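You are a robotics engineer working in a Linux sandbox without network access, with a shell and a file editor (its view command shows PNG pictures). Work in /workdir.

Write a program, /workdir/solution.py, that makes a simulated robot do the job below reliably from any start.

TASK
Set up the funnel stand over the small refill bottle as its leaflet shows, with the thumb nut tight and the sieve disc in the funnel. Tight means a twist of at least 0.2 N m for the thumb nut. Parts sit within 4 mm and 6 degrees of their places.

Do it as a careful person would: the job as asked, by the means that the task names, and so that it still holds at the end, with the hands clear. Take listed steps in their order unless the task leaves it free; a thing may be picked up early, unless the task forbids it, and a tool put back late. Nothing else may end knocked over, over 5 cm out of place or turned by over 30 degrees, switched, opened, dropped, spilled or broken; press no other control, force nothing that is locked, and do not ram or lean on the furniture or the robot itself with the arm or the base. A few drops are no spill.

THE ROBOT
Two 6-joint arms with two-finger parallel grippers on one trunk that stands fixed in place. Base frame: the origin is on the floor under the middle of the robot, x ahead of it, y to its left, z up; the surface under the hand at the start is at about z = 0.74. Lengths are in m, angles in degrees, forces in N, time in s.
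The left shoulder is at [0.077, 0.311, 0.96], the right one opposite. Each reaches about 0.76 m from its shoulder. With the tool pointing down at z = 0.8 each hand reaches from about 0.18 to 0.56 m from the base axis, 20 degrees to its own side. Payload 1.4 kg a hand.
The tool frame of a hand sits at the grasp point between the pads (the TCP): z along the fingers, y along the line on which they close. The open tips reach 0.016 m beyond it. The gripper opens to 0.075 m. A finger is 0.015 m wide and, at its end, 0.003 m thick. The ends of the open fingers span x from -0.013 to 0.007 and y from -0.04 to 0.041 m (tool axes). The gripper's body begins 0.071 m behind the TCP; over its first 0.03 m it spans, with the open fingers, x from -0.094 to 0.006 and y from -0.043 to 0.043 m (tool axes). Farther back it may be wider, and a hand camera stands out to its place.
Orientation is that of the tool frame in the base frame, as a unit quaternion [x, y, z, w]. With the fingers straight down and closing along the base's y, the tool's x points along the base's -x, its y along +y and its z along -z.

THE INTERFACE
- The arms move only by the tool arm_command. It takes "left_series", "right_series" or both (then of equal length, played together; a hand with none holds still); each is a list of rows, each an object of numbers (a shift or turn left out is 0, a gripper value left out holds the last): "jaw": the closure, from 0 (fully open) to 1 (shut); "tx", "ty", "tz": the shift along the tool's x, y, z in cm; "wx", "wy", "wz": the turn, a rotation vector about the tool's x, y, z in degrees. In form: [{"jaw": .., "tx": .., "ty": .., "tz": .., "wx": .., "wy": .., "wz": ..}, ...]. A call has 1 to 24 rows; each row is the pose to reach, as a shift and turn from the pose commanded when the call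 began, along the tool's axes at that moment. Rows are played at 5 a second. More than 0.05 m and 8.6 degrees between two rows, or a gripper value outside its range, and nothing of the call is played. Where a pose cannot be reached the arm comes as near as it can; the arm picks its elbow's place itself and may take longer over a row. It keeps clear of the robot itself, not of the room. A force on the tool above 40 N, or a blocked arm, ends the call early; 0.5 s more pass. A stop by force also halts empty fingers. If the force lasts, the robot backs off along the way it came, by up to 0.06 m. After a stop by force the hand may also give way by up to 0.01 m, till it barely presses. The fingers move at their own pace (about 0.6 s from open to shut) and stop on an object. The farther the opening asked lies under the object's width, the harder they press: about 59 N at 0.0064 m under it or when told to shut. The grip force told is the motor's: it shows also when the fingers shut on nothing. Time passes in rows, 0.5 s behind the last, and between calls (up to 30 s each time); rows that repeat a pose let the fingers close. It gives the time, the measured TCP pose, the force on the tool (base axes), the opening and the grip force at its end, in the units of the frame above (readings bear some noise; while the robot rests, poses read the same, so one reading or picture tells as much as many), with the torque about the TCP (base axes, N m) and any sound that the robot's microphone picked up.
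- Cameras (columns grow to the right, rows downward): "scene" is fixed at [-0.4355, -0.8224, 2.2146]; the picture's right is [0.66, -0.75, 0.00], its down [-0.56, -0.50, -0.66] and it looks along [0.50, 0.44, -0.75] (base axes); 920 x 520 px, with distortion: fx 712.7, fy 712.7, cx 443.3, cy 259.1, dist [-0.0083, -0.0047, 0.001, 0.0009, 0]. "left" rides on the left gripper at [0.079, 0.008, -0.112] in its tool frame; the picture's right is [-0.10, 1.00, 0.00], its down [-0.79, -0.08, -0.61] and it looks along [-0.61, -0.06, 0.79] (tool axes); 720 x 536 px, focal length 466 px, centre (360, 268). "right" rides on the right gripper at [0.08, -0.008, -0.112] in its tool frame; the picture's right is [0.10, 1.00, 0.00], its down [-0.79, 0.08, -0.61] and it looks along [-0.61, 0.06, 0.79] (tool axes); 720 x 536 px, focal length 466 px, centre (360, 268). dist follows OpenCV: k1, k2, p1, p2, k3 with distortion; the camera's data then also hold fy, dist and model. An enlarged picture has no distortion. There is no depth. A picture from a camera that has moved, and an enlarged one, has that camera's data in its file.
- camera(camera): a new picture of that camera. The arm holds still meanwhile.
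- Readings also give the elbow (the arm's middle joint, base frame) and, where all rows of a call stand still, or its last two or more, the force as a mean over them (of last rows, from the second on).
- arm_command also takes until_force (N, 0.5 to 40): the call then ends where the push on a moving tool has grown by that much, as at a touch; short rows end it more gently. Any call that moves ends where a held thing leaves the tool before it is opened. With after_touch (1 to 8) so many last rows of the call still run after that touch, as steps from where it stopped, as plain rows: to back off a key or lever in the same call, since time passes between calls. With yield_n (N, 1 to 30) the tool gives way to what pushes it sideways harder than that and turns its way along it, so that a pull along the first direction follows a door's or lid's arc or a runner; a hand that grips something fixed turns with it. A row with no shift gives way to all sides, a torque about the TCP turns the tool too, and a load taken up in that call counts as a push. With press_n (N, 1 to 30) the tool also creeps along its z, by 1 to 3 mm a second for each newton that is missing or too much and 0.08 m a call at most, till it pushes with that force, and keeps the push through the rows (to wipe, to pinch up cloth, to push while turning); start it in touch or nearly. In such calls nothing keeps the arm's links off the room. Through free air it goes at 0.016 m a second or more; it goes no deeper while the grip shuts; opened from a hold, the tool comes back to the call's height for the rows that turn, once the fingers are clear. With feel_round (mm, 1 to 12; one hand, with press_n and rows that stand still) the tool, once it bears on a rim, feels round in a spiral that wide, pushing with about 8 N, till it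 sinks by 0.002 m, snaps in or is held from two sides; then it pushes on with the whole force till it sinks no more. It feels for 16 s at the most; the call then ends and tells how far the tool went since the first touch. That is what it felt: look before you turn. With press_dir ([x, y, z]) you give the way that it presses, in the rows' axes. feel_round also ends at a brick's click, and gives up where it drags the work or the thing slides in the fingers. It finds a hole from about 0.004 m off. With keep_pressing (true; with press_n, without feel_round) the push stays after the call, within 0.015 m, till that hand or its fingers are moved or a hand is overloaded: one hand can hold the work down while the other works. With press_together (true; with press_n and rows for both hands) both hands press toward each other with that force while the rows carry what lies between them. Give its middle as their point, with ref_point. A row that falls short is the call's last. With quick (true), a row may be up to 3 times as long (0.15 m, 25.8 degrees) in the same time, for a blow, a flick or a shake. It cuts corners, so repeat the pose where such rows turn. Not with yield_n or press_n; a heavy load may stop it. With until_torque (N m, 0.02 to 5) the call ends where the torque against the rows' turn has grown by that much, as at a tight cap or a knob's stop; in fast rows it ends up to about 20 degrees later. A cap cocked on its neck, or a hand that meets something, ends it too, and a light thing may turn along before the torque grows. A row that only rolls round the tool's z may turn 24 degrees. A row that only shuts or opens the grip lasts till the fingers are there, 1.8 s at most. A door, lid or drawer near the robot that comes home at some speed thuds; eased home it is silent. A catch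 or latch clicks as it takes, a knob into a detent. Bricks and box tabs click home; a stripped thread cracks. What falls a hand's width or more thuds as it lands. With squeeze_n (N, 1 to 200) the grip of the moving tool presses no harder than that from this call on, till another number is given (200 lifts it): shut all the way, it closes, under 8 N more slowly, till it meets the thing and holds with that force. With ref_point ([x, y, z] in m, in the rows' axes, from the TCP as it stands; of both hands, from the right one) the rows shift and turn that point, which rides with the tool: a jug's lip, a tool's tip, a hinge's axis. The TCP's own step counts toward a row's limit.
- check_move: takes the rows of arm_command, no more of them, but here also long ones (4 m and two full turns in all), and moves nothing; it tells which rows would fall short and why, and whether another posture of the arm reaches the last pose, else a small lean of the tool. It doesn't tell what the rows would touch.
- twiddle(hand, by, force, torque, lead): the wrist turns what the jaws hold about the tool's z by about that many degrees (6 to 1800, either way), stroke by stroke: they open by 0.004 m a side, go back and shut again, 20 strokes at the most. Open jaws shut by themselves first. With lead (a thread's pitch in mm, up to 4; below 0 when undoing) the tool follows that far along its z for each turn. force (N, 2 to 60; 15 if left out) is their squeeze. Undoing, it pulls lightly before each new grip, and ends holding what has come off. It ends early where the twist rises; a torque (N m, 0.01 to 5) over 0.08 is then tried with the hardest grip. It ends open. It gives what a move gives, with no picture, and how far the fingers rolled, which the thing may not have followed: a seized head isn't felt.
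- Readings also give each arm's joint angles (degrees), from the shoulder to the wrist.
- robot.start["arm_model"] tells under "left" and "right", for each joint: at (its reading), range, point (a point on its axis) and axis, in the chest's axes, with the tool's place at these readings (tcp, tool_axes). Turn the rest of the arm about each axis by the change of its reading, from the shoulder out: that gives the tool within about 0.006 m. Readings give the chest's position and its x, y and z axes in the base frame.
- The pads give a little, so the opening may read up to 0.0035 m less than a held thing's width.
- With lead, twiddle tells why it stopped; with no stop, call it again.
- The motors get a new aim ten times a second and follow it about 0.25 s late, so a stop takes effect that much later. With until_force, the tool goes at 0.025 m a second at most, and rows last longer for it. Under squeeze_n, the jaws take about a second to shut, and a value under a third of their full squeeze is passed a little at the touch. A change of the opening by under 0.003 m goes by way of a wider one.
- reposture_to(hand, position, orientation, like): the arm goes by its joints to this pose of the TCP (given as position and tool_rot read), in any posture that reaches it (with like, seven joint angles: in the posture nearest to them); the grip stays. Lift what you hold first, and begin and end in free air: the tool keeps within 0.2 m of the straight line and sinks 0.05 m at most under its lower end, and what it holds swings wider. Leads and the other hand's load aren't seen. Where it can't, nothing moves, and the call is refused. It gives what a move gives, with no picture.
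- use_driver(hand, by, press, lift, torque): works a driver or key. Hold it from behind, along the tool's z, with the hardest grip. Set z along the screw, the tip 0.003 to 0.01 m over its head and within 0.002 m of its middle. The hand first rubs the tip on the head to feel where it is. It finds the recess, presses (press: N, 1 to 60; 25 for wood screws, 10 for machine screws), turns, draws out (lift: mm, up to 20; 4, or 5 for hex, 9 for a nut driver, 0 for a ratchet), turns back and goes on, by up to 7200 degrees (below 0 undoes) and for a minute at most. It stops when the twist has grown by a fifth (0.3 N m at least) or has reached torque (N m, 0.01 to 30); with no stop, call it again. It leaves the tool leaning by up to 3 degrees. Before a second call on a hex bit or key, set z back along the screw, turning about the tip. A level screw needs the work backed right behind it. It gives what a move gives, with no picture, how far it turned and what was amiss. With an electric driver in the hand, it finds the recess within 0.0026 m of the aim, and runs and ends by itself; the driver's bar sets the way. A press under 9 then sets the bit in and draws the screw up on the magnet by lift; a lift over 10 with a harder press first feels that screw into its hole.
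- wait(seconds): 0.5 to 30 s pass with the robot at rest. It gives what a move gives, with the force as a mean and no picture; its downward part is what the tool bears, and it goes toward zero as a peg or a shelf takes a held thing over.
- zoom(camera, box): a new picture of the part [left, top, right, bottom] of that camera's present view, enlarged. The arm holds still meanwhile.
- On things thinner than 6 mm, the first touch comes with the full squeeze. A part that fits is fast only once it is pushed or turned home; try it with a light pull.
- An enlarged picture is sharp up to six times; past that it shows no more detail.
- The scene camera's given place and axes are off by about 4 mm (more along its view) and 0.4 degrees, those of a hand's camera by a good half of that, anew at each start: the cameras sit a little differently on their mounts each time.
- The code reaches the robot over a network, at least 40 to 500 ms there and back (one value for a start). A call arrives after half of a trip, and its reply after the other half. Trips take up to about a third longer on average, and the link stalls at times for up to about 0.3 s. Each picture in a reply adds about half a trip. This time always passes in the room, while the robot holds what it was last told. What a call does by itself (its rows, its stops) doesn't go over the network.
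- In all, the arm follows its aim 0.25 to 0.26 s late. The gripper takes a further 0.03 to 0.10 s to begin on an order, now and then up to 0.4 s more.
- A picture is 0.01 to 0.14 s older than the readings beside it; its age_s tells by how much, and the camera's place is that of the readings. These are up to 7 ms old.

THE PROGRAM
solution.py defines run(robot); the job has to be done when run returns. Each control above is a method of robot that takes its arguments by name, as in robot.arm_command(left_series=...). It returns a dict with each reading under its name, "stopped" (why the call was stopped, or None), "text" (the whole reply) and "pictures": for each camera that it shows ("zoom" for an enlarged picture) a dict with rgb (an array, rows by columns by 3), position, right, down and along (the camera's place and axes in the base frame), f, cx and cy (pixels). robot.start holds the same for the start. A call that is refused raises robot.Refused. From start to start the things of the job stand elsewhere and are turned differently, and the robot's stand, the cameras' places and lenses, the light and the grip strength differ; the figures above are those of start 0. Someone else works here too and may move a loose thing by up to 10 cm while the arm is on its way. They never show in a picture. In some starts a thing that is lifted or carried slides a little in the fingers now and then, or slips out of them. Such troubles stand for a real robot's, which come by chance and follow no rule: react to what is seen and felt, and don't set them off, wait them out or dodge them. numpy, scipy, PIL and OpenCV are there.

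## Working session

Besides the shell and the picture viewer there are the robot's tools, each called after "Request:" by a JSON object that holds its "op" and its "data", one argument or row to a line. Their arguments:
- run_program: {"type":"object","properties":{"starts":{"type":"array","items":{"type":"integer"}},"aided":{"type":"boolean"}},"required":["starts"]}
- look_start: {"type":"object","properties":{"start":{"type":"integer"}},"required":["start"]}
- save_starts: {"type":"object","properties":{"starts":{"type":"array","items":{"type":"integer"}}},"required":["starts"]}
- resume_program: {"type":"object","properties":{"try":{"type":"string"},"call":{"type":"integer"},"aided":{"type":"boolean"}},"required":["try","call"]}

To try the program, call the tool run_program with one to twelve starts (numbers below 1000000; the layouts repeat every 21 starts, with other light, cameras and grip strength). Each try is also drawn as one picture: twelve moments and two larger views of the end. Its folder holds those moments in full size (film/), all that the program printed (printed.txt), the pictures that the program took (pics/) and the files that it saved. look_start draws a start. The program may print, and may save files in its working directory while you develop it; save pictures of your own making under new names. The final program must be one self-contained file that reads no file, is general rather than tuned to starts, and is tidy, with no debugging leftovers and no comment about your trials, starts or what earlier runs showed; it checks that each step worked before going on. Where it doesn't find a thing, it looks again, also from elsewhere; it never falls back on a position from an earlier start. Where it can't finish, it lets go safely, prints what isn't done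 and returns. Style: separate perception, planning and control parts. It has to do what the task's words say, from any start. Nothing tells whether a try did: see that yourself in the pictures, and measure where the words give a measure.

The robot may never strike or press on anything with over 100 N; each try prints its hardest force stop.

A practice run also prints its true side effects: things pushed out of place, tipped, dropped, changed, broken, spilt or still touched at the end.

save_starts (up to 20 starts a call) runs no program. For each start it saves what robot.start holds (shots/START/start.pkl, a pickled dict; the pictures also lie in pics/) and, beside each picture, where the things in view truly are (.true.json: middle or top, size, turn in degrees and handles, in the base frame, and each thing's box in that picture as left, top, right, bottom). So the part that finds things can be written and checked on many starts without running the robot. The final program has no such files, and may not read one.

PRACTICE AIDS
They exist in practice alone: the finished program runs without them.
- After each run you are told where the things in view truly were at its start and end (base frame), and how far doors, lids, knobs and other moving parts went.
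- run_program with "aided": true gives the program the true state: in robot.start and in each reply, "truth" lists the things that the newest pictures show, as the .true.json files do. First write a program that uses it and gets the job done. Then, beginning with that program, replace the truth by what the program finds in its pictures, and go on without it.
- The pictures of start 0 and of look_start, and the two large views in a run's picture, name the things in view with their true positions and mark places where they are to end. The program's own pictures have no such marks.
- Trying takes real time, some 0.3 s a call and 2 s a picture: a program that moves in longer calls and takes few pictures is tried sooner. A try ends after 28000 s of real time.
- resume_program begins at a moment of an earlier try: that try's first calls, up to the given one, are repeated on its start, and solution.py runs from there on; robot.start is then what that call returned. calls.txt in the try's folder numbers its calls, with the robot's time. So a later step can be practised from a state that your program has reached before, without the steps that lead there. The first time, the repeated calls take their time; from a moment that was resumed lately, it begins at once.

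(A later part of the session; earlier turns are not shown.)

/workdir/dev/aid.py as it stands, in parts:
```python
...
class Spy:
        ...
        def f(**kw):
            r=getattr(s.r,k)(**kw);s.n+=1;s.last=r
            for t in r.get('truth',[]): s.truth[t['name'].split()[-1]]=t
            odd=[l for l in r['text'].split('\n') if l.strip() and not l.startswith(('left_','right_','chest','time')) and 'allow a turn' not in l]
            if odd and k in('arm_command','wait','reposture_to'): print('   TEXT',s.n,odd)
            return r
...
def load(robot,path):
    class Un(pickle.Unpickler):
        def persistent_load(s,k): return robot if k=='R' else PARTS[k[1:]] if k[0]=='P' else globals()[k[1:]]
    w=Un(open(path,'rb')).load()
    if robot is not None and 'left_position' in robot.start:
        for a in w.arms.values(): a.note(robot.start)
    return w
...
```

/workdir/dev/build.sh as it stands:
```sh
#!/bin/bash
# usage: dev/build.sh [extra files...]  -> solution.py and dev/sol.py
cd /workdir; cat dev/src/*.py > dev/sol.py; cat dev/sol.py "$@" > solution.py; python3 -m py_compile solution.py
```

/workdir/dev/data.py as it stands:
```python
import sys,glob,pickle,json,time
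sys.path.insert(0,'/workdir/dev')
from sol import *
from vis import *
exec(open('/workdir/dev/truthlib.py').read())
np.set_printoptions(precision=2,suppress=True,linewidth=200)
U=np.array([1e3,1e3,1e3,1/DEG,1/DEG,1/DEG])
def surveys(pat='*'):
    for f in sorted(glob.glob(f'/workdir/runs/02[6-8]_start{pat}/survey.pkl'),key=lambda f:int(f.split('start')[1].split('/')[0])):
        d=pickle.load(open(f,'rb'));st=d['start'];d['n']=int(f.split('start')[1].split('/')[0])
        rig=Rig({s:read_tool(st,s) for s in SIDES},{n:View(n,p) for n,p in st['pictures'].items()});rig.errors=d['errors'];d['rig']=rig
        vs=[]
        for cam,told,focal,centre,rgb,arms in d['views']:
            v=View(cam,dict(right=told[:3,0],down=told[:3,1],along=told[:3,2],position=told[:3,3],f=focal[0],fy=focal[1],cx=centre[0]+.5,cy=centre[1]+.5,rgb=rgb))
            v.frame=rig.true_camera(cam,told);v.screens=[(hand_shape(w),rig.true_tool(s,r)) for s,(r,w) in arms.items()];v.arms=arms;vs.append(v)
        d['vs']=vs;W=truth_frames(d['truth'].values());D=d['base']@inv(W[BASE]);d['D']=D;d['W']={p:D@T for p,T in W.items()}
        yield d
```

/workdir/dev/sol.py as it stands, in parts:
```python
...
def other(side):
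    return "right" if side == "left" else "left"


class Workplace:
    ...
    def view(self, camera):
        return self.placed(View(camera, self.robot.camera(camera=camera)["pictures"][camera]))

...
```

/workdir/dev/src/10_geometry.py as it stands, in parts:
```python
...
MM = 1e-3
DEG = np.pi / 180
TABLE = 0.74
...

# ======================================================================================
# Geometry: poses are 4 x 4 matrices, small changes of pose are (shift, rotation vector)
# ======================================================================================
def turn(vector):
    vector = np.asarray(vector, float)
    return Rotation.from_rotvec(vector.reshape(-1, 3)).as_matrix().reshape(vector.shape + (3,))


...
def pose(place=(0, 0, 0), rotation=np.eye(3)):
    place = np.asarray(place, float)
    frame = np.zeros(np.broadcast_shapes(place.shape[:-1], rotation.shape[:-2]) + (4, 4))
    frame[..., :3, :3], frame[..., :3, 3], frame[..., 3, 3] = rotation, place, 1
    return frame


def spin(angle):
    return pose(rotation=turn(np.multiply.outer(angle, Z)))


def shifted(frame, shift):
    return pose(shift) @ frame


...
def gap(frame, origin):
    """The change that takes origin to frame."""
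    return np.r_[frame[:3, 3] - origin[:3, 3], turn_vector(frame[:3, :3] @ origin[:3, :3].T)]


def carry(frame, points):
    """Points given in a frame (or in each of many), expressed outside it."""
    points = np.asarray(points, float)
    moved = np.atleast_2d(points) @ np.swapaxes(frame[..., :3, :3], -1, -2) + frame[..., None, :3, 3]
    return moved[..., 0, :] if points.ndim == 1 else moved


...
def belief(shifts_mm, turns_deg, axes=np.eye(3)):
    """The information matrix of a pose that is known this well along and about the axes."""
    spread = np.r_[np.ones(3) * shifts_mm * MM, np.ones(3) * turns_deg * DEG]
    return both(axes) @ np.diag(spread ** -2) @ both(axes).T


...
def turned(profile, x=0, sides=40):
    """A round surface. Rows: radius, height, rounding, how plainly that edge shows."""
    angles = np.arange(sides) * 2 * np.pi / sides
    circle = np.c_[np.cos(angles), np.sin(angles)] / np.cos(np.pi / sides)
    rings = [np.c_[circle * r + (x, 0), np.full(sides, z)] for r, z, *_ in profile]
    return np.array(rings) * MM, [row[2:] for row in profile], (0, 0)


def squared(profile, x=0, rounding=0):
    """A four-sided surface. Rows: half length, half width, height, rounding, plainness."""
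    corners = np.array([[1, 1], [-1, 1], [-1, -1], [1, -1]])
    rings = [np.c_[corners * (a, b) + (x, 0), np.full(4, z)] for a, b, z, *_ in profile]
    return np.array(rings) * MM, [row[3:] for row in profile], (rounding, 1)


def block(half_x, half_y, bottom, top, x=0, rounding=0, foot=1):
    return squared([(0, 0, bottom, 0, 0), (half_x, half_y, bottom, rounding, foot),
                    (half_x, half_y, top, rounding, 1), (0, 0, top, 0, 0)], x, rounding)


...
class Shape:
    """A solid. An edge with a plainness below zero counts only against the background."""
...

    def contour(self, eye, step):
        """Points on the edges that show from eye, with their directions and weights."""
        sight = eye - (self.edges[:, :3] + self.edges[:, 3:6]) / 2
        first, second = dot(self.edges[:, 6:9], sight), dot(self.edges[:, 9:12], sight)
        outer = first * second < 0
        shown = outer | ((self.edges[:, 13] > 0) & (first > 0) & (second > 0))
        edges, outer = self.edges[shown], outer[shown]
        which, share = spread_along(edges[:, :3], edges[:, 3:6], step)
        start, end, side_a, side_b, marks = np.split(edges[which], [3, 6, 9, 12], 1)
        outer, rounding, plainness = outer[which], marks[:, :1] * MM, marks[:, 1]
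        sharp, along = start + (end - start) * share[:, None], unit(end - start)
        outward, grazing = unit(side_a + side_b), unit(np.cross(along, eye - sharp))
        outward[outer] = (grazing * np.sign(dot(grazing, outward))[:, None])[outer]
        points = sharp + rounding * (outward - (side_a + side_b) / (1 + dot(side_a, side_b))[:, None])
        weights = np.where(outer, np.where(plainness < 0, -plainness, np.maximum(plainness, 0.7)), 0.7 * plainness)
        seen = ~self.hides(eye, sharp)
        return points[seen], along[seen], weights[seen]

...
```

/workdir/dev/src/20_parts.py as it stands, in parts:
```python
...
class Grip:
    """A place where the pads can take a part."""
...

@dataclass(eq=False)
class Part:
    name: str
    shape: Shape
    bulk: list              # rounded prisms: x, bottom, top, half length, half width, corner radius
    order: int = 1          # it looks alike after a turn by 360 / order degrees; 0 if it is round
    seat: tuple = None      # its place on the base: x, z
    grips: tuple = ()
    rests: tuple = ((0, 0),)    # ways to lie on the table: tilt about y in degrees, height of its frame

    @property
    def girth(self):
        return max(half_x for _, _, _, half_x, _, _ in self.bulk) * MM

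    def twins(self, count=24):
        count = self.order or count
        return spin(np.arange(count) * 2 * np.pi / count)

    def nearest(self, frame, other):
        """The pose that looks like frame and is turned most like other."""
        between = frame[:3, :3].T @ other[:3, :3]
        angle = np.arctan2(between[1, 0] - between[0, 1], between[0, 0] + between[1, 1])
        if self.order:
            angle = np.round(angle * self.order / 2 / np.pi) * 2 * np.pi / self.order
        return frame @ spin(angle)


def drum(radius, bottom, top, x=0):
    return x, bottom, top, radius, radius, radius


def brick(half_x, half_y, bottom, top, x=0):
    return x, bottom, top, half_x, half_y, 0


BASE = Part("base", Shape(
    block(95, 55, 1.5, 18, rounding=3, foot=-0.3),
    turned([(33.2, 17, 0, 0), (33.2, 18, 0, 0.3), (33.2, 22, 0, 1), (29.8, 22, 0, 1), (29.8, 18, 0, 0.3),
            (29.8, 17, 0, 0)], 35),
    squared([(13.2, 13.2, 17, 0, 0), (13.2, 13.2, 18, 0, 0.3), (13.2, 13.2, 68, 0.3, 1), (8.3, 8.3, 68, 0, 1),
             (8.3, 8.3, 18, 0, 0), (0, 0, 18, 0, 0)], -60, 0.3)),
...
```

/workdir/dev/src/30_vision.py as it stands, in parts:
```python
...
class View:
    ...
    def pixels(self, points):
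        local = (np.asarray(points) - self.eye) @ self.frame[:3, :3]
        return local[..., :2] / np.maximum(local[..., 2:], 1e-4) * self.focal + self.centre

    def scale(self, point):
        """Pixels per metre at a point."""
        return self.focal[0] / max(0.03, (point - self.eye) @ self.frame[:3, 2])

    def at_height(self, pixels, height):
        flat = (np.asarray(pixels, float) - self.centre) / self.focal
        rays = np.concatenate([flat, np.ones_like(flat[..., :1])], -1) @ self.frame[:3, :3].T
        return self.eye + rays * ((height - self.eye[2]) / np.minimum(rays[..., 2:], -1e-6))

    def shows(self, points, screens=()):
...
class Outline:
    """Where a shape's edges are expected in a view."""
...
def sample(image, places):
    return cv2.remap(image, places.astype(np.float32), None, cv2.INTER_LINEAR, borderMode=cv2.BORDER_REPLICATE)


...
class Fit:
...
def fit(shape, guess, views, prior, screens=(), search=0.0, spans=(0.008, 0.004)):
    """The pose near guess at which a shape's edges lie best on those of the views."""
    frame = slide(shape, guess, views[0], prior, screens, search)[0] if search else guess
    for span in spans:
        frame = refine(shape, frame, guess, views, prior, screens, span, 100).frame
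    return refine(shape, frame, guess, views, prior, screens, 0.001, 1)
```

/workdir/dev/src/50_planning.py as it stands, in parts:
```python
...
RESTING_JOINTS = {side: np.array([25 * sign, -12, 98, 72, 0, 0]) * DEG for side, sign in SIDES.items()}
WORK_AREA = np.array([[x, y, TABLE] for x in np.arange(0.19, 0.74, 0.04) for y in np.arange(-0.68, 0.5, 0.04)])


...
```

View /workdir/tmp/a.png

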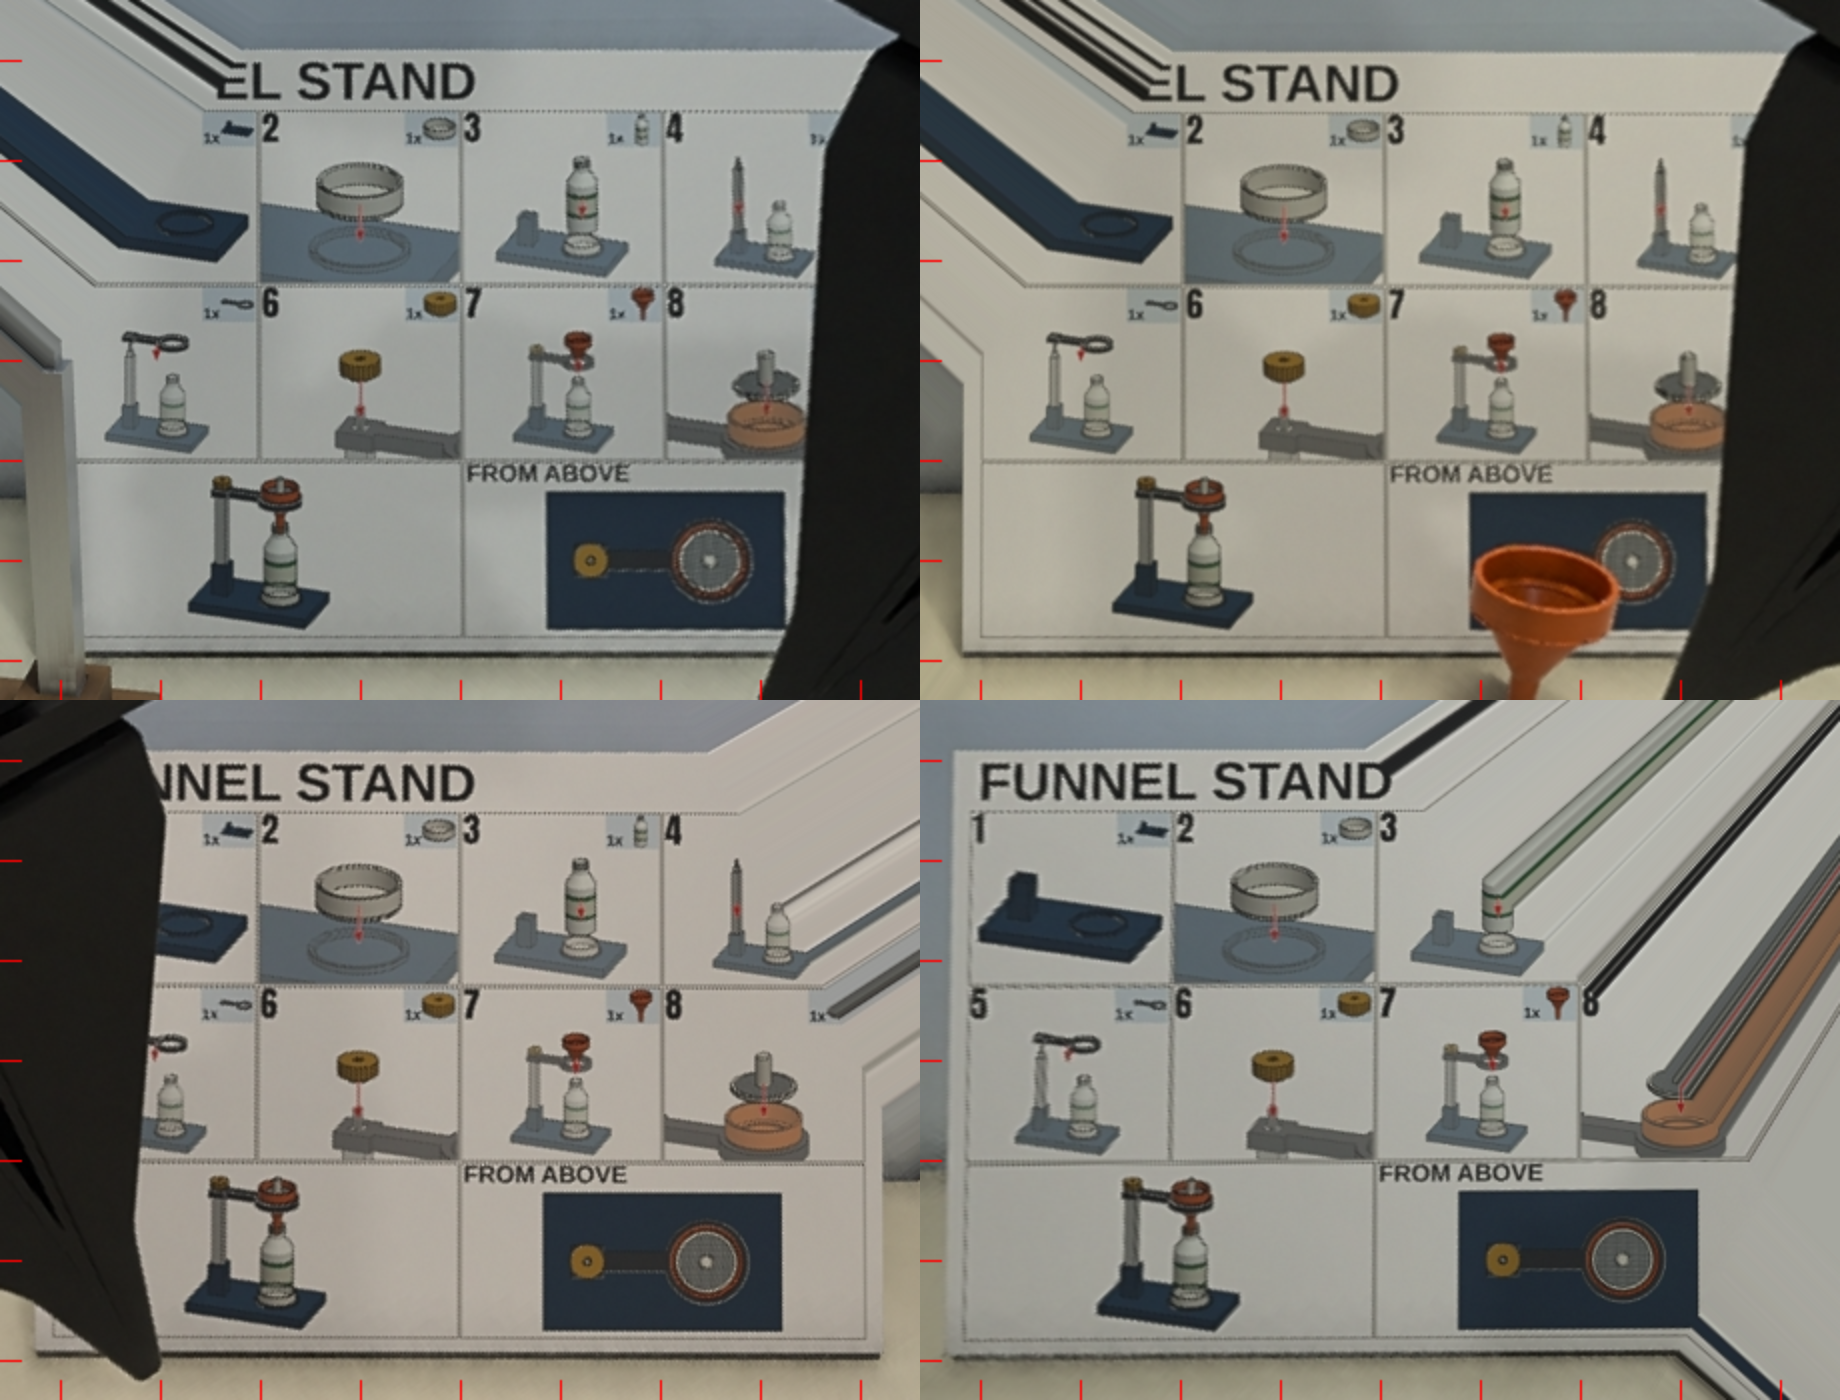

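```bash
cd /workdir; python3 - <<'E'
import re
p='dev/src/10_geometry.py';s=open(p).read()
s=s.replace('''def squared(profile, x=0, rounding=0):''','''def squared(profile, x=0, rounding=0, y=0):''')
s=s.replace("corners * (a, b) + (x, 0), np.full(4, z)","corners * (a, b) + (x, y), np.full(4, z)")
s=s.replace("def block(half_x, half_y, bottom, top, x=0, rounding=0, foot=1):","def block(half_x, half_y, bottom, top, x=0, rounding=0, foot=1, y=0):")
s=s.replace("(0, 0, top, 0, 0)], x, rounding)","(0, 0, top, 0, 0)], x, rounding, y)")
s=s.replace('''    def contour(self, eye, step):
        """Points on the edges that show''','''    def spots(self, count=80):
        """Points spread over the surface."""
        areas = np.cumsum(norm(np.cross(self.faces[:, 2] - self.faces[:, 0], self.faces[:, 3] - self.faces[:, 1]), axis=1))
        faces = self.faces[np.searchsorted(areas, (np.arange(count) + 0.5) / count * areas[-1])]
        u, v = np.random.default_rng(0).uniform(size=(2, count, 1))
        return (faces[:, 0] * u + faces[:, 1] * (1 - u)) * v + (faces[:, 3] * u + faces[:, 2] * (1 - u)) * (1 - v)

    def contour(self, eye, step):
        """Points on the edges that show''')
open(p,'w').write(s)

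p='dev/src/20_parts.py';s=open(p).read()
a=s.index('@dataclass(eq=False)\nclass Part');b=s.index('# ======================================================================================\n# The robot')
new='''@dataclass(eq=False)
class Part:
    name: str
    shape: Shape
    bulk: list              # rounded prisms: x, bottom, top, half length, half width, corner radius
    colour: tuple           # ranges of red to green, blue to green and brightness: logarithms, the table is 0
    patch: Shape = None     # what has that colour, if not all of it
    order: int = 1          # it looks alike after a turn by 360 / order degrees; 0 if it is round
    rests: tuple = ((0, 0),)    # ways to lie on the table: tilt about y in degrees, height of its frame
    seat: tuple = None      # its place on the base: x, z
    grips: tuple = ()

    @property
    def girth(self):
        return max(half_x for _, _, _, half_x, _, _ in self.bulk) * MM

    def twins(self, count=24):
        count = self.order or count
        return spin(np.arange(count) * 2 * np.pi / count)

    def nearest(self, frame, other):
        """The pose that looks like frame and is turned most like other."""
        between = frame[:3, :3].T @ other[:3, :3]
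        angle = np.arctan2(between[1, 0] - between[0, 1], between[0, 0] + between[1, 1])
        if self.order:
            angle = np.round(angle * self.order / 2 / np.pi) * 2 * np.pi / self.order
        return frame @ spin(angle)

    def resting_frames(self, step):
        """Its distinct poses on the table, with its middle over the origin, turned in steps of this angle."""
        frames = []
        for tilt, height in self.rests:
            frame = pose([0, 0, TABLE + height * MM], turn(tilt * DEG * Y))
            frame[:2, 3] -= carry(frame, (self.patch or self.shape).middle)[:2]
            period = 2 * np.pi if tilt % 180 else 2 * np.pi / self.order if self.order else step
            frames.extend(spin(np.arange(0, period - step / 2, step)) @ frame)
        return np.array(frames)


def drum(radius, bottom, top, x=0):
    return x, bottom, top, radius, radius, radius


def brick(half_x, half_y, bottom, top, x=0):
    return x, bottom, top, half_x, half_y, 0


BLUE = (-0.6, -0.09), (0.18, 0.7), (-2.5, -0.3)
PALE = (-0.12, -0.005), (0.045, 0.22), (-0.9, 0.5)

BASE = Part(
    "base",
    Shape(block(95, 55, 1.5, 18, rounding=3, foot=-0.3),
          turned([(33.2, 17, 0, 0), (33.2, 18, 0, 0.3), (33.2, 22, 0, 1), (29.8, 22, 0, 1), (29.8, 18, 0, 0.3),
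                  (29.8, 17, 0, 0)], 35),
          squared([(13.2, 13.2, 17, 0, 0), (13.2, 13.2, 18, 0, 0.3), (13.2, 13.2, 68, 0.3, 1), (8.3, 8.3, 68, 0, 1),
                   (8.3, 8.3, 18, 0, 0), (0, 0, 18, 0, 0)], -60, 0.3)),
    [brick(95, 55, 0, 18), drum(33.2, 18, 22, 35), brick(13.2, 13.2, 18, 68, -60)], BLUE)

PLAN_VIEW = block(34.5, 60, -1, 0.2, 50, y=-102)
LEAFLET = Part(
    "leaflet", Shape(block(150.5, 210.5, -2, 0, 154.5, foot=0), PLAN_VIEW),
    [brick(153, 212, -60, 0, 153)], BLUE, Shape(PLAN_VIEW), rests=((-61.3, 0),))

HOLDER = Part(
    "holder",
    Shape(block(85, 40, 0, 14, rounding=2, foot=-0.3),
          squared([(17, 17, 13, 0, 0), (17, 17, 14, 0, 0.5), (17, 17, 40, 0.5, 1), (9.3, 9.3, 40, 0, 0.5),
                   (9.3, 9.3, 14, 0, 0), (0, 0, 14, 0, 0)], 50, 0.5),
          turned([(30, 13, 0, 0), (30, 14, 0, 1), (30, 80, 0.5, 1), (25, 80, 0.5, 1), (25, 15, 0, 0),
                  (0, 15, 0, 0)], -40)),
    [brick(85, 40, 0, 14), brick(17, 17, 14, 40, 50), drum(30, 14, 80, -40)],
    ((0.09, 0.32), (-0.36, -0.06), (-2.5, -0.3)),
    Shape(block(47, 40, 7, 14, 38), block(38, 5, 7, 14, -47, y=35), block(38, 5, 7, 14, -47, y=-35)))

CUP = Part(
    "drip cup",
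    Shape(turned([(0, 0, 0, 0), (29, 0, 1, -0.4), (29, 18, 0.4, 1), (25.8, 18, 0.4, 1), (25.8, 3, 0, 0.5),
                  (0, 3, 0, 0)])),
    [drum(29, 0, 18)], PALE,
    order=0, rests=((0, 0), (180, 18), (90, 29)), seat=(35, 18), grips=(Grip((0, 0, 14.5), 58, 75),))

BOTTLE = Part(
    "bottle",
    Shape(turned([(0, 0, 0, 0), (25, 0, 4, -0.4), (25, 29.6, 0, 1.5), (25, 36, 0, 1.5), (25, 62.9, 0, 1.5),
                  (25, 69.3, 0, 1.5), (25, 85, 0, 0), (12.5, 105.5, 0, 0), (12.5, 125, 0.3, 0.6), (11.3, 125, 0, 0),
                  (11.3, 100, 0, 0), (0, 100, 0, 0)])),
    [drum(25, 0, 90), drum(20, 90, 102), drum(12.5, 102, 125)], ((-0.7, -0.1), (-0.5, 0.05), (-2, -0.3)),
    Shape(*(turned([(25, z, 0, 0), (25, z + 3, 0, 0)]) for z in (31.3, 64.6))),
    order=0, rests=((0, 0), (90, 25)), seat=(35, 21),
    grips=(Grip((0, 0, 72), 50, 75, 4), Grip((0, 0, 116), 25, 55, 8, cost=0.6)))

POST = Part(
    "post",
    Shape(block(8, 8, 0, 162, rounding=0.4), block(4.9, 4.9, 161, 173.5, rounding=1),
          turned([(3, 172, 0, 0), (3, 190, 1.5, 0), (0, 190, 0, 0)], sides=16)),
    [brick(8, 8, 0, 162), brick(5, 5, 162, 190)], ((-0.1, 0.09), (-0.07, 0.16), (-1, -0.12)),
    order=4, rests=((90, 8),), seat=(-60, 18),
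    grips=(Grip((0, 0, 120), 16, 46, 4), Grip((0, 0, 145), 16, 46, 4, cost=0.3)))

RING_ARM = Part(
    "ring arm",
    Shape(squared([(5.5, 5.5, 1, 0, 0), (5.5, 5.5, 0, 0, 0.5), (13, 13, 0, 0.5, -0.5), (13, 13, 12, 0.5, 1),
                   (5.5, 5.5, 12, 0, 1), (5.5, 5.5, 1, 0, 0)], rounding=0.5),
          block(27, 7.8, 0, 12, 37, 0.5, -0.5),
          turned([(25.4, 1, 0, 0), (25.4, 0, 0, -0.7), (34, 0, 0.5, -0.5), (34, 12, 0.5, 1), (25.4, 12, 0.5, 1),
                  (25.4, 1, 0, 0)], 95)),
    [brick(13, 13, 0, 12), brick(27, 7.8, 0, 12, 37), drum(34, 0, 12, 95)], ((-0.12, 0.08), (-0.05, 0.24), (-3, -0.6)),
    seat=(-60, 180),
    grips=(Grip((35, 0, 11), 15.6, 40, yaws=(0, 180)),
           Grip((95, 0, 11), 68, 75, yaws=(0, 25, 50, 130, 155, 180, 205, 230, 310, 335), cost=1)))

NUT = Part(
    "thumb nut",
    Shape(turned([(0, 0, 0, 0), (8, 0, 0, 0), (8, 4, 0, 0), (13.3, 4, 0, -0.7), (13.3, 14, 0, 1), (3.25, 14, 0, 1),
                  (3.25, 1, 0, 0), (0, 1, 0, 0)], sides=24)),
    [drum(13.3, 0, 14)], ((-0.06, 0.33), (-1.6, -0.38), (-2.5, 0.3)),
    order=0, rests=((0, 0), (180, 14), (90, 13.3)), seat=(-60, 192), grips=(Grip((0, 0, 11), 26.6, 48),))

FUNNEL = Part(
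    "funnel",
    Shape(turned([(0, 0, 0, 0), (4.9, 0, 0.5, -0.5), (6.4, 30, 0, 0), (24, 62.5, 0, 0), (29, 62.5, 0.5, -1),
                  (29, 79, 0.4, 1), (26.3, 79, 0.4, 1), (26.3, 64.5, 0, 0.3), (21.4, 64.5, 0, 0.6), (21.4, 62.5, 0, 0),
                  (3, 32, 0, 0), (0, 32, 0, 0)])),
    [drum(6.4, 0, 33), drum(13, 33, 44), drum(21, 44, 58), drum(29, 58, 79)], ((0.34, 1.5), (-2, -0.08), (-2.5, 0)),
    order=0, rests=((0, 0), (180, 79), (69, 4.6)), seat=(35, 129.5), grips=(Grip((0, 0, 73), 58, 75),))

SIEVE = Part(
    "sieve disc",
    Shape(turned([(0, 0, 0, 0), (25, 0, 0.8, -0.4), (25, 3.8, 0.8, 1), (22.1, 3.8, 0, 1), (6, 3.8, 0, 0.3),
                  (6, 30, 2, 0), (0, 30, 0, 0)])),
    [drum(25, 0, 4), drum(6, 4, 30)], PALE,
    order=0, rests=((0, 0), (126, 22.5)), seat=(35, 194), grips=(Grip((0, 0, 24), 12, 36),))

KIT = (CUP, BOTTLE, POST, RING_ARM, NUT, FUNNEL, SIEVE)


'''
s=s[:a]+new+s[b:];open(p,'w').write(s)

p='dev/src/50_planning.py';s=open(p).read()
s=s.replace('''WORK_AREA = np.array([[x, y, TABLE] for x in np.arange(0.19, 0.74, 0.04) for y in np.arange(-0.68, 0.5, 0.04)])\n''','')
open(p,'w').write(s)
E
cat > dev/src/32_finding.py <<'E'


# ======================================================================================
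# Perception: finding things on the table by colour and form
# ======================================================================================

def table_grid(step, far=0.74):
    x, y = np.meshgrid(np.arange(0.17, far, step), np.arange(-0.68, 0.5, step))
    return np.c_[x.ravel(), y.ravel(), np.full(x.size, TABLE)]


WORK_AREA = table_grid(0.04)


def coloured(view, colour):
    """1 where a view has a colour and 0 elsewhere. The table is the reference, so the light does not matter."""
    points = table_grid(0.015)
    points = points[view.shows(points)]
    if len(points) < 20:
        return np.zeros(view.size[::-1], np.float32)
    light = np.log(view.soft)
    table = sample(light, view.pixels(points)[None])[0]
    red, green, blue = cv2.split(light - np.median(table[table.sum(1) >= np.median(table.sum(1))], 0))
    tints = cv2.merge([red - green, blue - green, (red + green + blue) / 3])
    return (cv2.inRange(tints, *zip(*colour)) > 0).astype(np.float32)


def lookup(image, pixels):
    column, row = np.moveaxis((pixels + 0.5).astype(int), -1, 0)
    return image[row.clip(0, image.shape[0] - 1), column.clip(0, image.shape[1] - 1)]


def rough_frames(part, view, screens, count=5):
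    """The resting poses at which a view has most of the part's colour on the part and least around it."""
    patch, mask = part.patch or part.shape, coloured(view, part.colour)
    spots, grid = patch.spots(), table_grid(0.006, 0.9) * [1, 1, 0]
    size = int(3.2 * patch.radius * view.scale(view.at_height(view.centre * [1, 0.6], TABLE))) + 3
    around = cv2.blur(mask, (size, size))
    mask[[0, -1]] = mask[:, [0, -1]] = 0
    frames, scores, places = [], [], {}
    for rest in part.resting_frames(10 * DEG):
        height = round(carry(rest, patch.middle)[2], 3)
        if height not in places:
            near = grid[lookup(around, view.pixels(grid + height * Z)) > 0.02]
            places[height] = near[view.shows(near + height * Z, screens)]
        near = places[height]
        score = lookup(mask, view.pixels(near[:, None] + carry(rest, spots))).mean(1)
        score -= lookup(around, view.pixels(near + height * Z))
        frames.append(shifted(rest, near[score > 0.2]))
        scores.append(score[score > 0.2])
    frames, scores, best = np.concatenate(frames), np.concatenate(scores), []
    while len(frames) and len(best) < count:
        best.append(frames[scores.argmax()])
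        landmarks = part.shape.middle + part.shape.radius * np.array([Z, -Z] if part.order != 1 else [X, -X])
        distinct = norm(carry(frames, landmarks) - carry(best[-1], landmarks), axis=-1).max(-1) > 0.6 * part.shape.radius
        frames, scores = frames[distinct], scores[distinct]
    return best


ON_TABLE = belief([10, 10, 3], [1, 1, 8])


def detect(part, view, screens, prior=ON_TABLE):
    """The best fit of a part anywhere on the table; its score is 0 if nothing there has the colour."""
    fits = [fit(part.shape, frame, [view], prior, screens, 0.012) for frame in rough_frames(part, view, screens)]
    return max(fits, key=lambda found: found.score * found.share ** 0.25, default=Fit(pose(), np.zeros((6, 6))))
E
dev/build.sh; cat > tmp/t33.py <<'E'
import sys;sys.path.insert(0,'/workdir/dev')
from data import *
ORDER=[BASE,LEAFLET,HOLDER,BOTTLE,FUNNEL,RING_ARM,NUT,CUP,SIEVE]
res=[]
for d in surveys(sys.argv[1]):
    t=d['truth']['leaflet'];W=d['W'];W[LEAFLET]=d['D']@pose([*t['centre'][:2],TABLE])@spin((t['yaw']+90)*DEG)@pose([-.0945,0,0],turn(-61.3*DEG*Y))
    for vi,v in enumerate(d['vs'][:9]):
        for k,p in enumerate(ORDER):
            if p not in W: continue
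            sc=[(q.shape,W[q]) for q in ORDER[:k] if q in W]
            t0=time.time();f=detect(p,v,sc);dt=time.time()-t0
            share=Outline(p.shape,W[p],v,[(q.shape,W[q]) for q in W if q is not p]).share
            e=gap(p.nearest(f.frame,W[p]),W[p])*U
            res.append((d['n'],vi,p.name,share,f.score,f.share,e,dt))
pickle.dump(res,open(f'/workdir/tmp/det{sys.argv[2]}.pkl','wb'))
E
cat > tmp/t34.py <<'E'
import pickle,numpy as np,sys
np.set_printoptions(precision=2,suppress=True,linewidth=200)
R=pickle.load(open('/workdir/tmp/det1.pkl','rb'))+pickle.load(open('/workdir/tmp/det2.pkl','rb'))
for name in dict.fromkeys(r[2] for r in R):
  for scene in (0,1):
    rs=[r for r in R if r[2]==name and (r[1]==0)==scene];ok=lambda r:np.linalg.norm(r[6][:3])<(35 if scene else 20) and np.linalg.norm(r[6][3:])<12
    good=[r for r in rs if ok(r)];bad=[r for r in rs if not ok(r) and r[4]>0];miss=[r for r in rs if not ok(r) and r[3]>(.7 if name!='leaflet' else .45)]
    print(name,'scene'*scene,'t %.2f'%np.mean([r[7] for r in rs]),'good',len(good),np.percentile([r[4] for r in good] or [0],[0,10,50]),'miss',[(r[0],r[1]) for r in miss][:8],'bad',[(r[0],r[1],round(float(r[4]),2),round(float(r[5]),2)) for r in sorted(bad,key=lambda r:-r[4]) if r[5]>.35][:4])
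    if good and not scene: print('     err rms',np.sqrt(np.mean([r[6]**2 for r in good],0)))
E
export OMP_NUM_THREADS=1 OPENBLAS_NUM_THREADS=1; (python3 tmp/t33.py '4*' 1 & python3 tmp/t33.py '5*' 2; wait); python3 tmp/t34.py
```

```text
base  t 1.33 good 73 [0.38 0.68 0.74] miss [(47, 4), (50, 3), (51, 4), (53, 3), (55, 3), (59, 3)] bad [(42, 3, 0.47, 0.77), (49, 5, 0.44, 0.9), (53, 6, 0.44, 0.52), (50, 3, 0.43, 0.89)]
     err rms [2.92 3.75 1.29 0.28 0.39 1.03]
base scene t 1.84 good 9 [0.56 0.63 0.68] miss [(42, 0), (58, 0)] bad [(42, 0, 0.52, 1.0), (44, 0, 0.38, 1.0), (47, 0, 0.37, 1.0), (53, 0, 0.35, 0.78)]
leaflet  t 0.96 good 0 [0. 0. 0.] miss [(42, 1), (42, 5), (43, 7), (44, 1), (44, 4), (45, 7), (45, 8), (46, 4)] bad [(55, 6, 0.56, 0.4), (51, 6, 0.52, 0.5), (44, 5, 0.5, 0.37), (44, 2, 0.49, 0.37)]
leaflet scene t 1.33 good 0 [0. 0. 0.] miss [(42, 0), (43, 0), (44, 0), (45, 0), (46, 0), (47, 0), (48, 0), (49, 0)] bad [(48, 0, 0.42, 0.73), (45, 0, 0.39, 0.55), (43, 0, 0.39, 1.0), (42, 0, 0.36, 0.86)]
holder  t 0.40 good 32 [0.38 0.68 0.81] miss [(42, 3)] bad [(55, 7, 0.45, 0.66), (59, 7, 0.45, 0.67), (47, 5, 0.37, 0.73), (53, 5, 0.37, 0.76)]
     err rms [3.2  3.24 2.17 0.35 0.27 1.68]
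holder scene t 0.60 good 11 [0.38 0.47 0.67] miss [(58, 0)] bad [(58, 0, 0.52, 0.46), (42, 0, 0.35, 0.67)]
bottle  t 0.13 good 40 [0.71 0.81 0.84] miss [(43, 6), (44, 4), (44, 6), (44, 8), (45, 7), (47, 6), (48, 6), (49, 6)] bad [(50, 4, 0.36, 1.0), (45, 5, 0.36, 0.36), (44, 4, 0.33, 0.94), (43, 6, 0.28, 0.86)]
     err rms [2.27 2.82 1.01 0.23 0.21 0.  ]
bottle scene t 0.14 good 9 [0.72 0.73 0.76] miss [(43, 0), (48, 0), (49, 0), (50, 0), (52, 0), (58, 0)] bad [(58, 0, 0.46, 0.97)]
funnel  t 0.21 good 34 [0.7  0.75 0.86] miss [(43, 1), (43, 2), (46, 7), (48, 1), (48, 8), (50, 3), (50, 7), (51, 7)] bad [(49, 7, 0.76, 0.61), (58, 3, 0.65, 1.0), (43, 2, 0.65, 0.62), (48, 8, 0.64, 0.75)]
     err rms [3.91 2.56 1.93 0.24 0.22 0.  ]
funnel scene t 0.28 good 5 [0.74 0.75 0.79] miss [(43, 0), (46, 0), (48, 0), (49, 0), (52, 0), (55, 0), (59, 0)] bad [(49, 0, 0.73, 1.0), (43, 0, 0.72, 1.0), (52, 0, 0.72, 1.0), (55, 0, 0.69, 1.0)]
ring arm  t 1.13 good 35 [0.6  0.72 0.82] miss [(44, 3)] bad [(59, 2, 0.82, 0.36), (47, 8, 0.68, 0.53), (46, 6, 0.49, 0.77), (50, 7, 0.44, 0.74)]
     err rms [3.98 1.82 1.38 0.23 0.21 1.85]
ring arm scene t 2.30 good 11 [0.39 0.47 0.75] miss [(44, 0), (51, 0), (59, 0)] bad [(59, 0, 0.66, 0.93), (58, 0, 0.34, 0.99), (51, 0, 0.32, 1.0), (44, 0, 0.23, 1.0)]
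thumb nut  t 0.07 good 13 [0.77 0.78 0.82] miss [(42, 1), (42, 2), (43, 3), (43, 7), (44, 2), (45, 4), (45, 6), (46, 6)] bad [(43, 1, 0.78, 0.62), (55, 2, 0.77, 0.49), (59, 7, 0.71, 1.0), (51, 2, 0.71, 0.68)]
     err rms [2.65 2.49 0.21 0.06 0.03 0.  ]
thumb nut scene t 0.09 good 0 [0. 0. 0.] miss [(42, 0), (43, 0), (44, 0), (45, 0), (46, 0), (47, 0), (48, 0), (49, 0)] bad [(44, 0, 0.87, 1.0), (47, 0, 0.86, 0.41), (42, 0, 0.81, 1.0), (45, 0, 0.74, 1.0)]
drip cup  t 1.01 good 16 [0.67 0.69 0.75] miss [(42, 5), (43, 2), (44, 3), (44, 6), (44, 7), (45, 5), (45, 6), (45, 8)] bad [(44, 1, 0.95, 0.56), (46, 1, 0.91, 0.95), (43, 7, 0.89, 1.0), (55, 2, 0.86, 1.0)]
     err rms [2.54 2.99 1.45 0.14 0.16 0.  ]
drip cup scene t 2.33 good 0 [0. 0. 0.] miss [(42, 0), (43, 0), (46, 0), (47, 0), (48, 0), (49, 0), (50, 0), (51, 0)] bad [(50, 0, 0.86, 1.0), (47, 0, 0.82, 1.0), (58, 0, 0.81, 1.0), (42, 0, 0.79, 1.0)]
sieve disc  t 0.94 good 26 [0.67 0.72 0.77] miss [(42, 5), (42, 6), (43, 4), (43, 6), (44, 6), (45, 6), (45, 7), (46, 4)] bad [(55, 8, 0.91, 0.81), (59, 2, 0.84, 0.81), (50, 2, 0.8, 0.76), (44, 2, 0.8, 0.36)]
     err rms [2.21 3.16 0.81 0.08 0.11 0.  ]
sieve disc scene t 2.14 good 2 [0.6  0.61 0.65] miss [(42, 0), (43, 0), (44, 0), (45, 0), (46, 0), (47, 0), (49, 0), (52, 0)] bad [(44, 0, 0.74, 0.7), (43, 0, 0.71, 1.0), (52, 0, 0.71, 1.0), (53, 0, 0.68, 0.51)]
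```

```bash
cd /workdir; cat > tmp/t35.py <<'E'
import pickle,numpy as np,sys
np.set_printoptions(precision=0,suppress=True,linewidth=200)
R=pickle.load(open('/workdir/tmp/det1.pkl','rb'))+pickle.load(open('/workdir/tmp/det2.pkl','rb'))
for name in sys.argv[1:]:
    ok=lambda r:np.linalg.norm(r[6][:3])<20 and np.linalg.norm(r[6][3:])<12
    rs=[r for r in R if r[2]==name and r[1] and not ok(r) and (r[3]>.7 or r[4]>.55 or (name=='leaflet' and r[3]>.4))]
    print(name,len(rs))
    for r in rs[:9]: print('  ',r[0],r[1],'%.2f %.2f %.2f'%r[3:6],r[6])
E
python3 tmp/t35.py base leaflet bottle funnel 'ring arm' 'thumb nut' 'drip cup' 'sieve disc'
```

```text
base 6
   47 4 0.70 0.36 0.77 [  -3.  -19.    2.   -1.   -0. -180.]
   50 3 0.91 0.43 0.89 [  1.  -2.   0.   0.  -0. 180.]
   51 4 0.71 0.36 0.82 [  0. -14.  -0.   0.   0. 180.]
   53 3 0.99 0.42 0.96 [  6.   4.   0.   0.   0. -14.]
   55 3 0.74 0.40 0.86 [-13.  12.  -1.  -0.  -0.  18.]
   59 3 0.96 0.43 0.96 [-9.  2. -1.  0. -0. 14.]
leaflet 44
   42 1 0.48 0.31 0.29 [-217.  -87.    2.    1.   -1.  149.]
   42 4 0.41 0.25 0.35 [ 141. -101.    0.    0.    0.  -78.]
   42 5 0.46 0.26 0.23 [ -91. -224.    0.   -0.    0. -143.]
   43 4 0.45 0.35 0.56 [  -6. -198.   -1.   -2.    1.  180.]
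   43 7 0.48 0.31 0.51 [-205.  -24.   -0.   -0.    0. -179.]
   44 1 0.51 0.28 0.27 [-203. -132.    0.    0.    0.  146.]
   44 4 0.47 0.42 0.52 [ -40. -212.    0.   -0.    1.  -88.]
   45 5 0.00 0.59 0.26 [-233.  180.    0.    0.    0.    2.]
   45 7 0.62 0.23 0.61 [ -84. -119.   -0.   -0.    1.   62.]
bottle 10
   43 6 0.82 0.28 0.86 [ 25. -34.  26. -68. -59.  -0.]
   44 4 0.83 0.33 0.94 [-16. -21.  29. -68.  57.   0.]
   44 6 1.00 0.00 0.00 [-349.  260. -740.    0.    0.    0.]
   44 8 0.74 0.00 0.00 [-349.  260. -740.    0.    0.    0.]
   45 7 0.72 0.00 0.00 [-425.  367. -740.    0.    0.   -0.]
   47 6 1.00 0.24 1.00 [-47.  -7.  26. -31.  85.   0.]
   48 6 1.00 0.00 0.00 [-351.  163. -740.    0.    0.    0.]
   49 6 1.00 0.00 0.00 [-348.  149. -740.    0.    0.   -0.]
   50 4 1.00 0.36 1.00 [-21. -16.  26. -44.  79.   0.]
funnel 19
   43 1 0.84 0.54 1.00 [ 44.   8.  81. 146. 104.  -0.]
   43 2 0.71 0.65 0.62 [   7.    9.   79. -170.   59.   -0.]
   46 7 1.00 0.42 1.00 [ 86. -40.   5. -29. -62.   0.]
   48 1 1.00 0.49 1.00 [  7.   2.  -9. -22.  66.   0.]
   48 8 0.73 0.64 0.75 [  7.  26. -13.  -0.  -0.  -0.]
   49 7 0.54 0.76 0.61 [-3.  1.  4. 46. 51. -0.]
   50 3 1.00 0.53 1.00 [ 93. -23.   4. -15. -68.  -0.]
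   50 7 1.00 0.53 1.00 [-10.   5.   3.  32.  61.  -0.]
   51 2 0.36 0.81 0.19 [47. 20.  6. 64. 25.  0.]
ring arm 7
   44 3 0.72 0.34 0.71 [-181. -353.   -1.   -0.    0.  136.]
   47 1 0.23 0.74 0.01 [294.  51.  -0.   0.   0.  53.]
   47 8 0.44 0.68 0.53 [ 47. -30.   1.   0.   0. -35.]
   49 1 0.00 0.78 0.11 [405.  78.  -1.  -0.  -0.  83.]
   50 8 0.06 0.60 0.05 [ -11. -314.   -0.   -0.    0. -163.]
   51 6 0.00 0.67 0.06 [ 222. -282.   -0.    0.   -0.   20.]
   59 2 0.49 0.82 0.36 [ 58. -94.   0.   0.   0. -72.]
thumb nut 41
   42 1 1.00 0.46 1.00 [-11.   5.  13.  30.  85.  -0.]
   42 2 0.81 0.67 0.80 [-13.   1.  13.  -1.  90.  -0.]
   43 1 0.66 0.78 0.62 [-14.  -5.  13. -58.  69.   0.]
   43 3 1.00 0.54 1.00 [-11.  13.  13.  78.  46.  -0.]
   43 7 1.00 0.60 1.00 [-4. 14. 13. 90. -2. -0.]
   44 2 1.00 0.56 1.00 [-12.  13.  13.  84.  31.  -0.]
   45 4 1.00 0.62 1.00 [-6. -3. 13. 90.  2. -0.]
   45 6 1.00 0.59 1.00 [ -5. -10.  13. -87.  23.   0.]
   45 8 0.27 0.70 0.68 [  9.  14.  13.  44. -78.   0.]
drip cup 63
   42 5 1.00 0.81 1.00 [  19.  -11.   17.    5. -180.    0.]
   43 1 0.00 0.65 0.48 [566. 282.  28. -89. -11.   0.]
   43 2 1.00 0.64 1.00 [ 23. 190.  29. -35. -83.  -0.]
   43 3 0.00 0.70 0.55 [366. 101.  30. -90.  13.   0.]
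   43 7 0.00 0.89 1.00 [ 268. -527.   29.   29.  -85.    0.]
   44 1 0.00 0.95 0.56 [278. 348.  29. -90.   4.  -0.]
   44 2 0.32 0.64 0.92 [-61. 171.  29.  53. -74.   0.]
   44 3 1.00 0.34 0.35 [261. -20.  29. -41.  80.   0.]
   44 6 1.00 0.52 1.00 [  2. -21.  29. -84. -34.  -0.]
sieve disc 56
   42 5 1.00 0.50 0.73 [ 289. -239.   23.   -3. -126.   -0.]
   42 6 1.00 0.62 0.80 [ 270. -220.   22.  -39.  120.    0.]
   42 7 0.00 0.72 0.36 [ 228.  -46.   24.  -70. -105.   -0.]
   43 2 0.00 0.56 0.83 [-108.  208.   22.   13.  125.    0.]
   43 3 0.00 0.58 1.00 [ 213.  202.   22.   -7. -126.    0.]
   43 4 1.00 0.46 0.89 [217. -74.  21. 125. -15.  -0.]
   43 6 1.00 0.69 1.00 [  -4.   -9.   22. -126.   -2.    0.]
   44 1 0.00 0.91 0.18 [ 158.  526.   23. -126.    1.   -0.]
   44 2 0.00 0.80 0.36 [-157.  201.   22. -111.   60.    0.]
```

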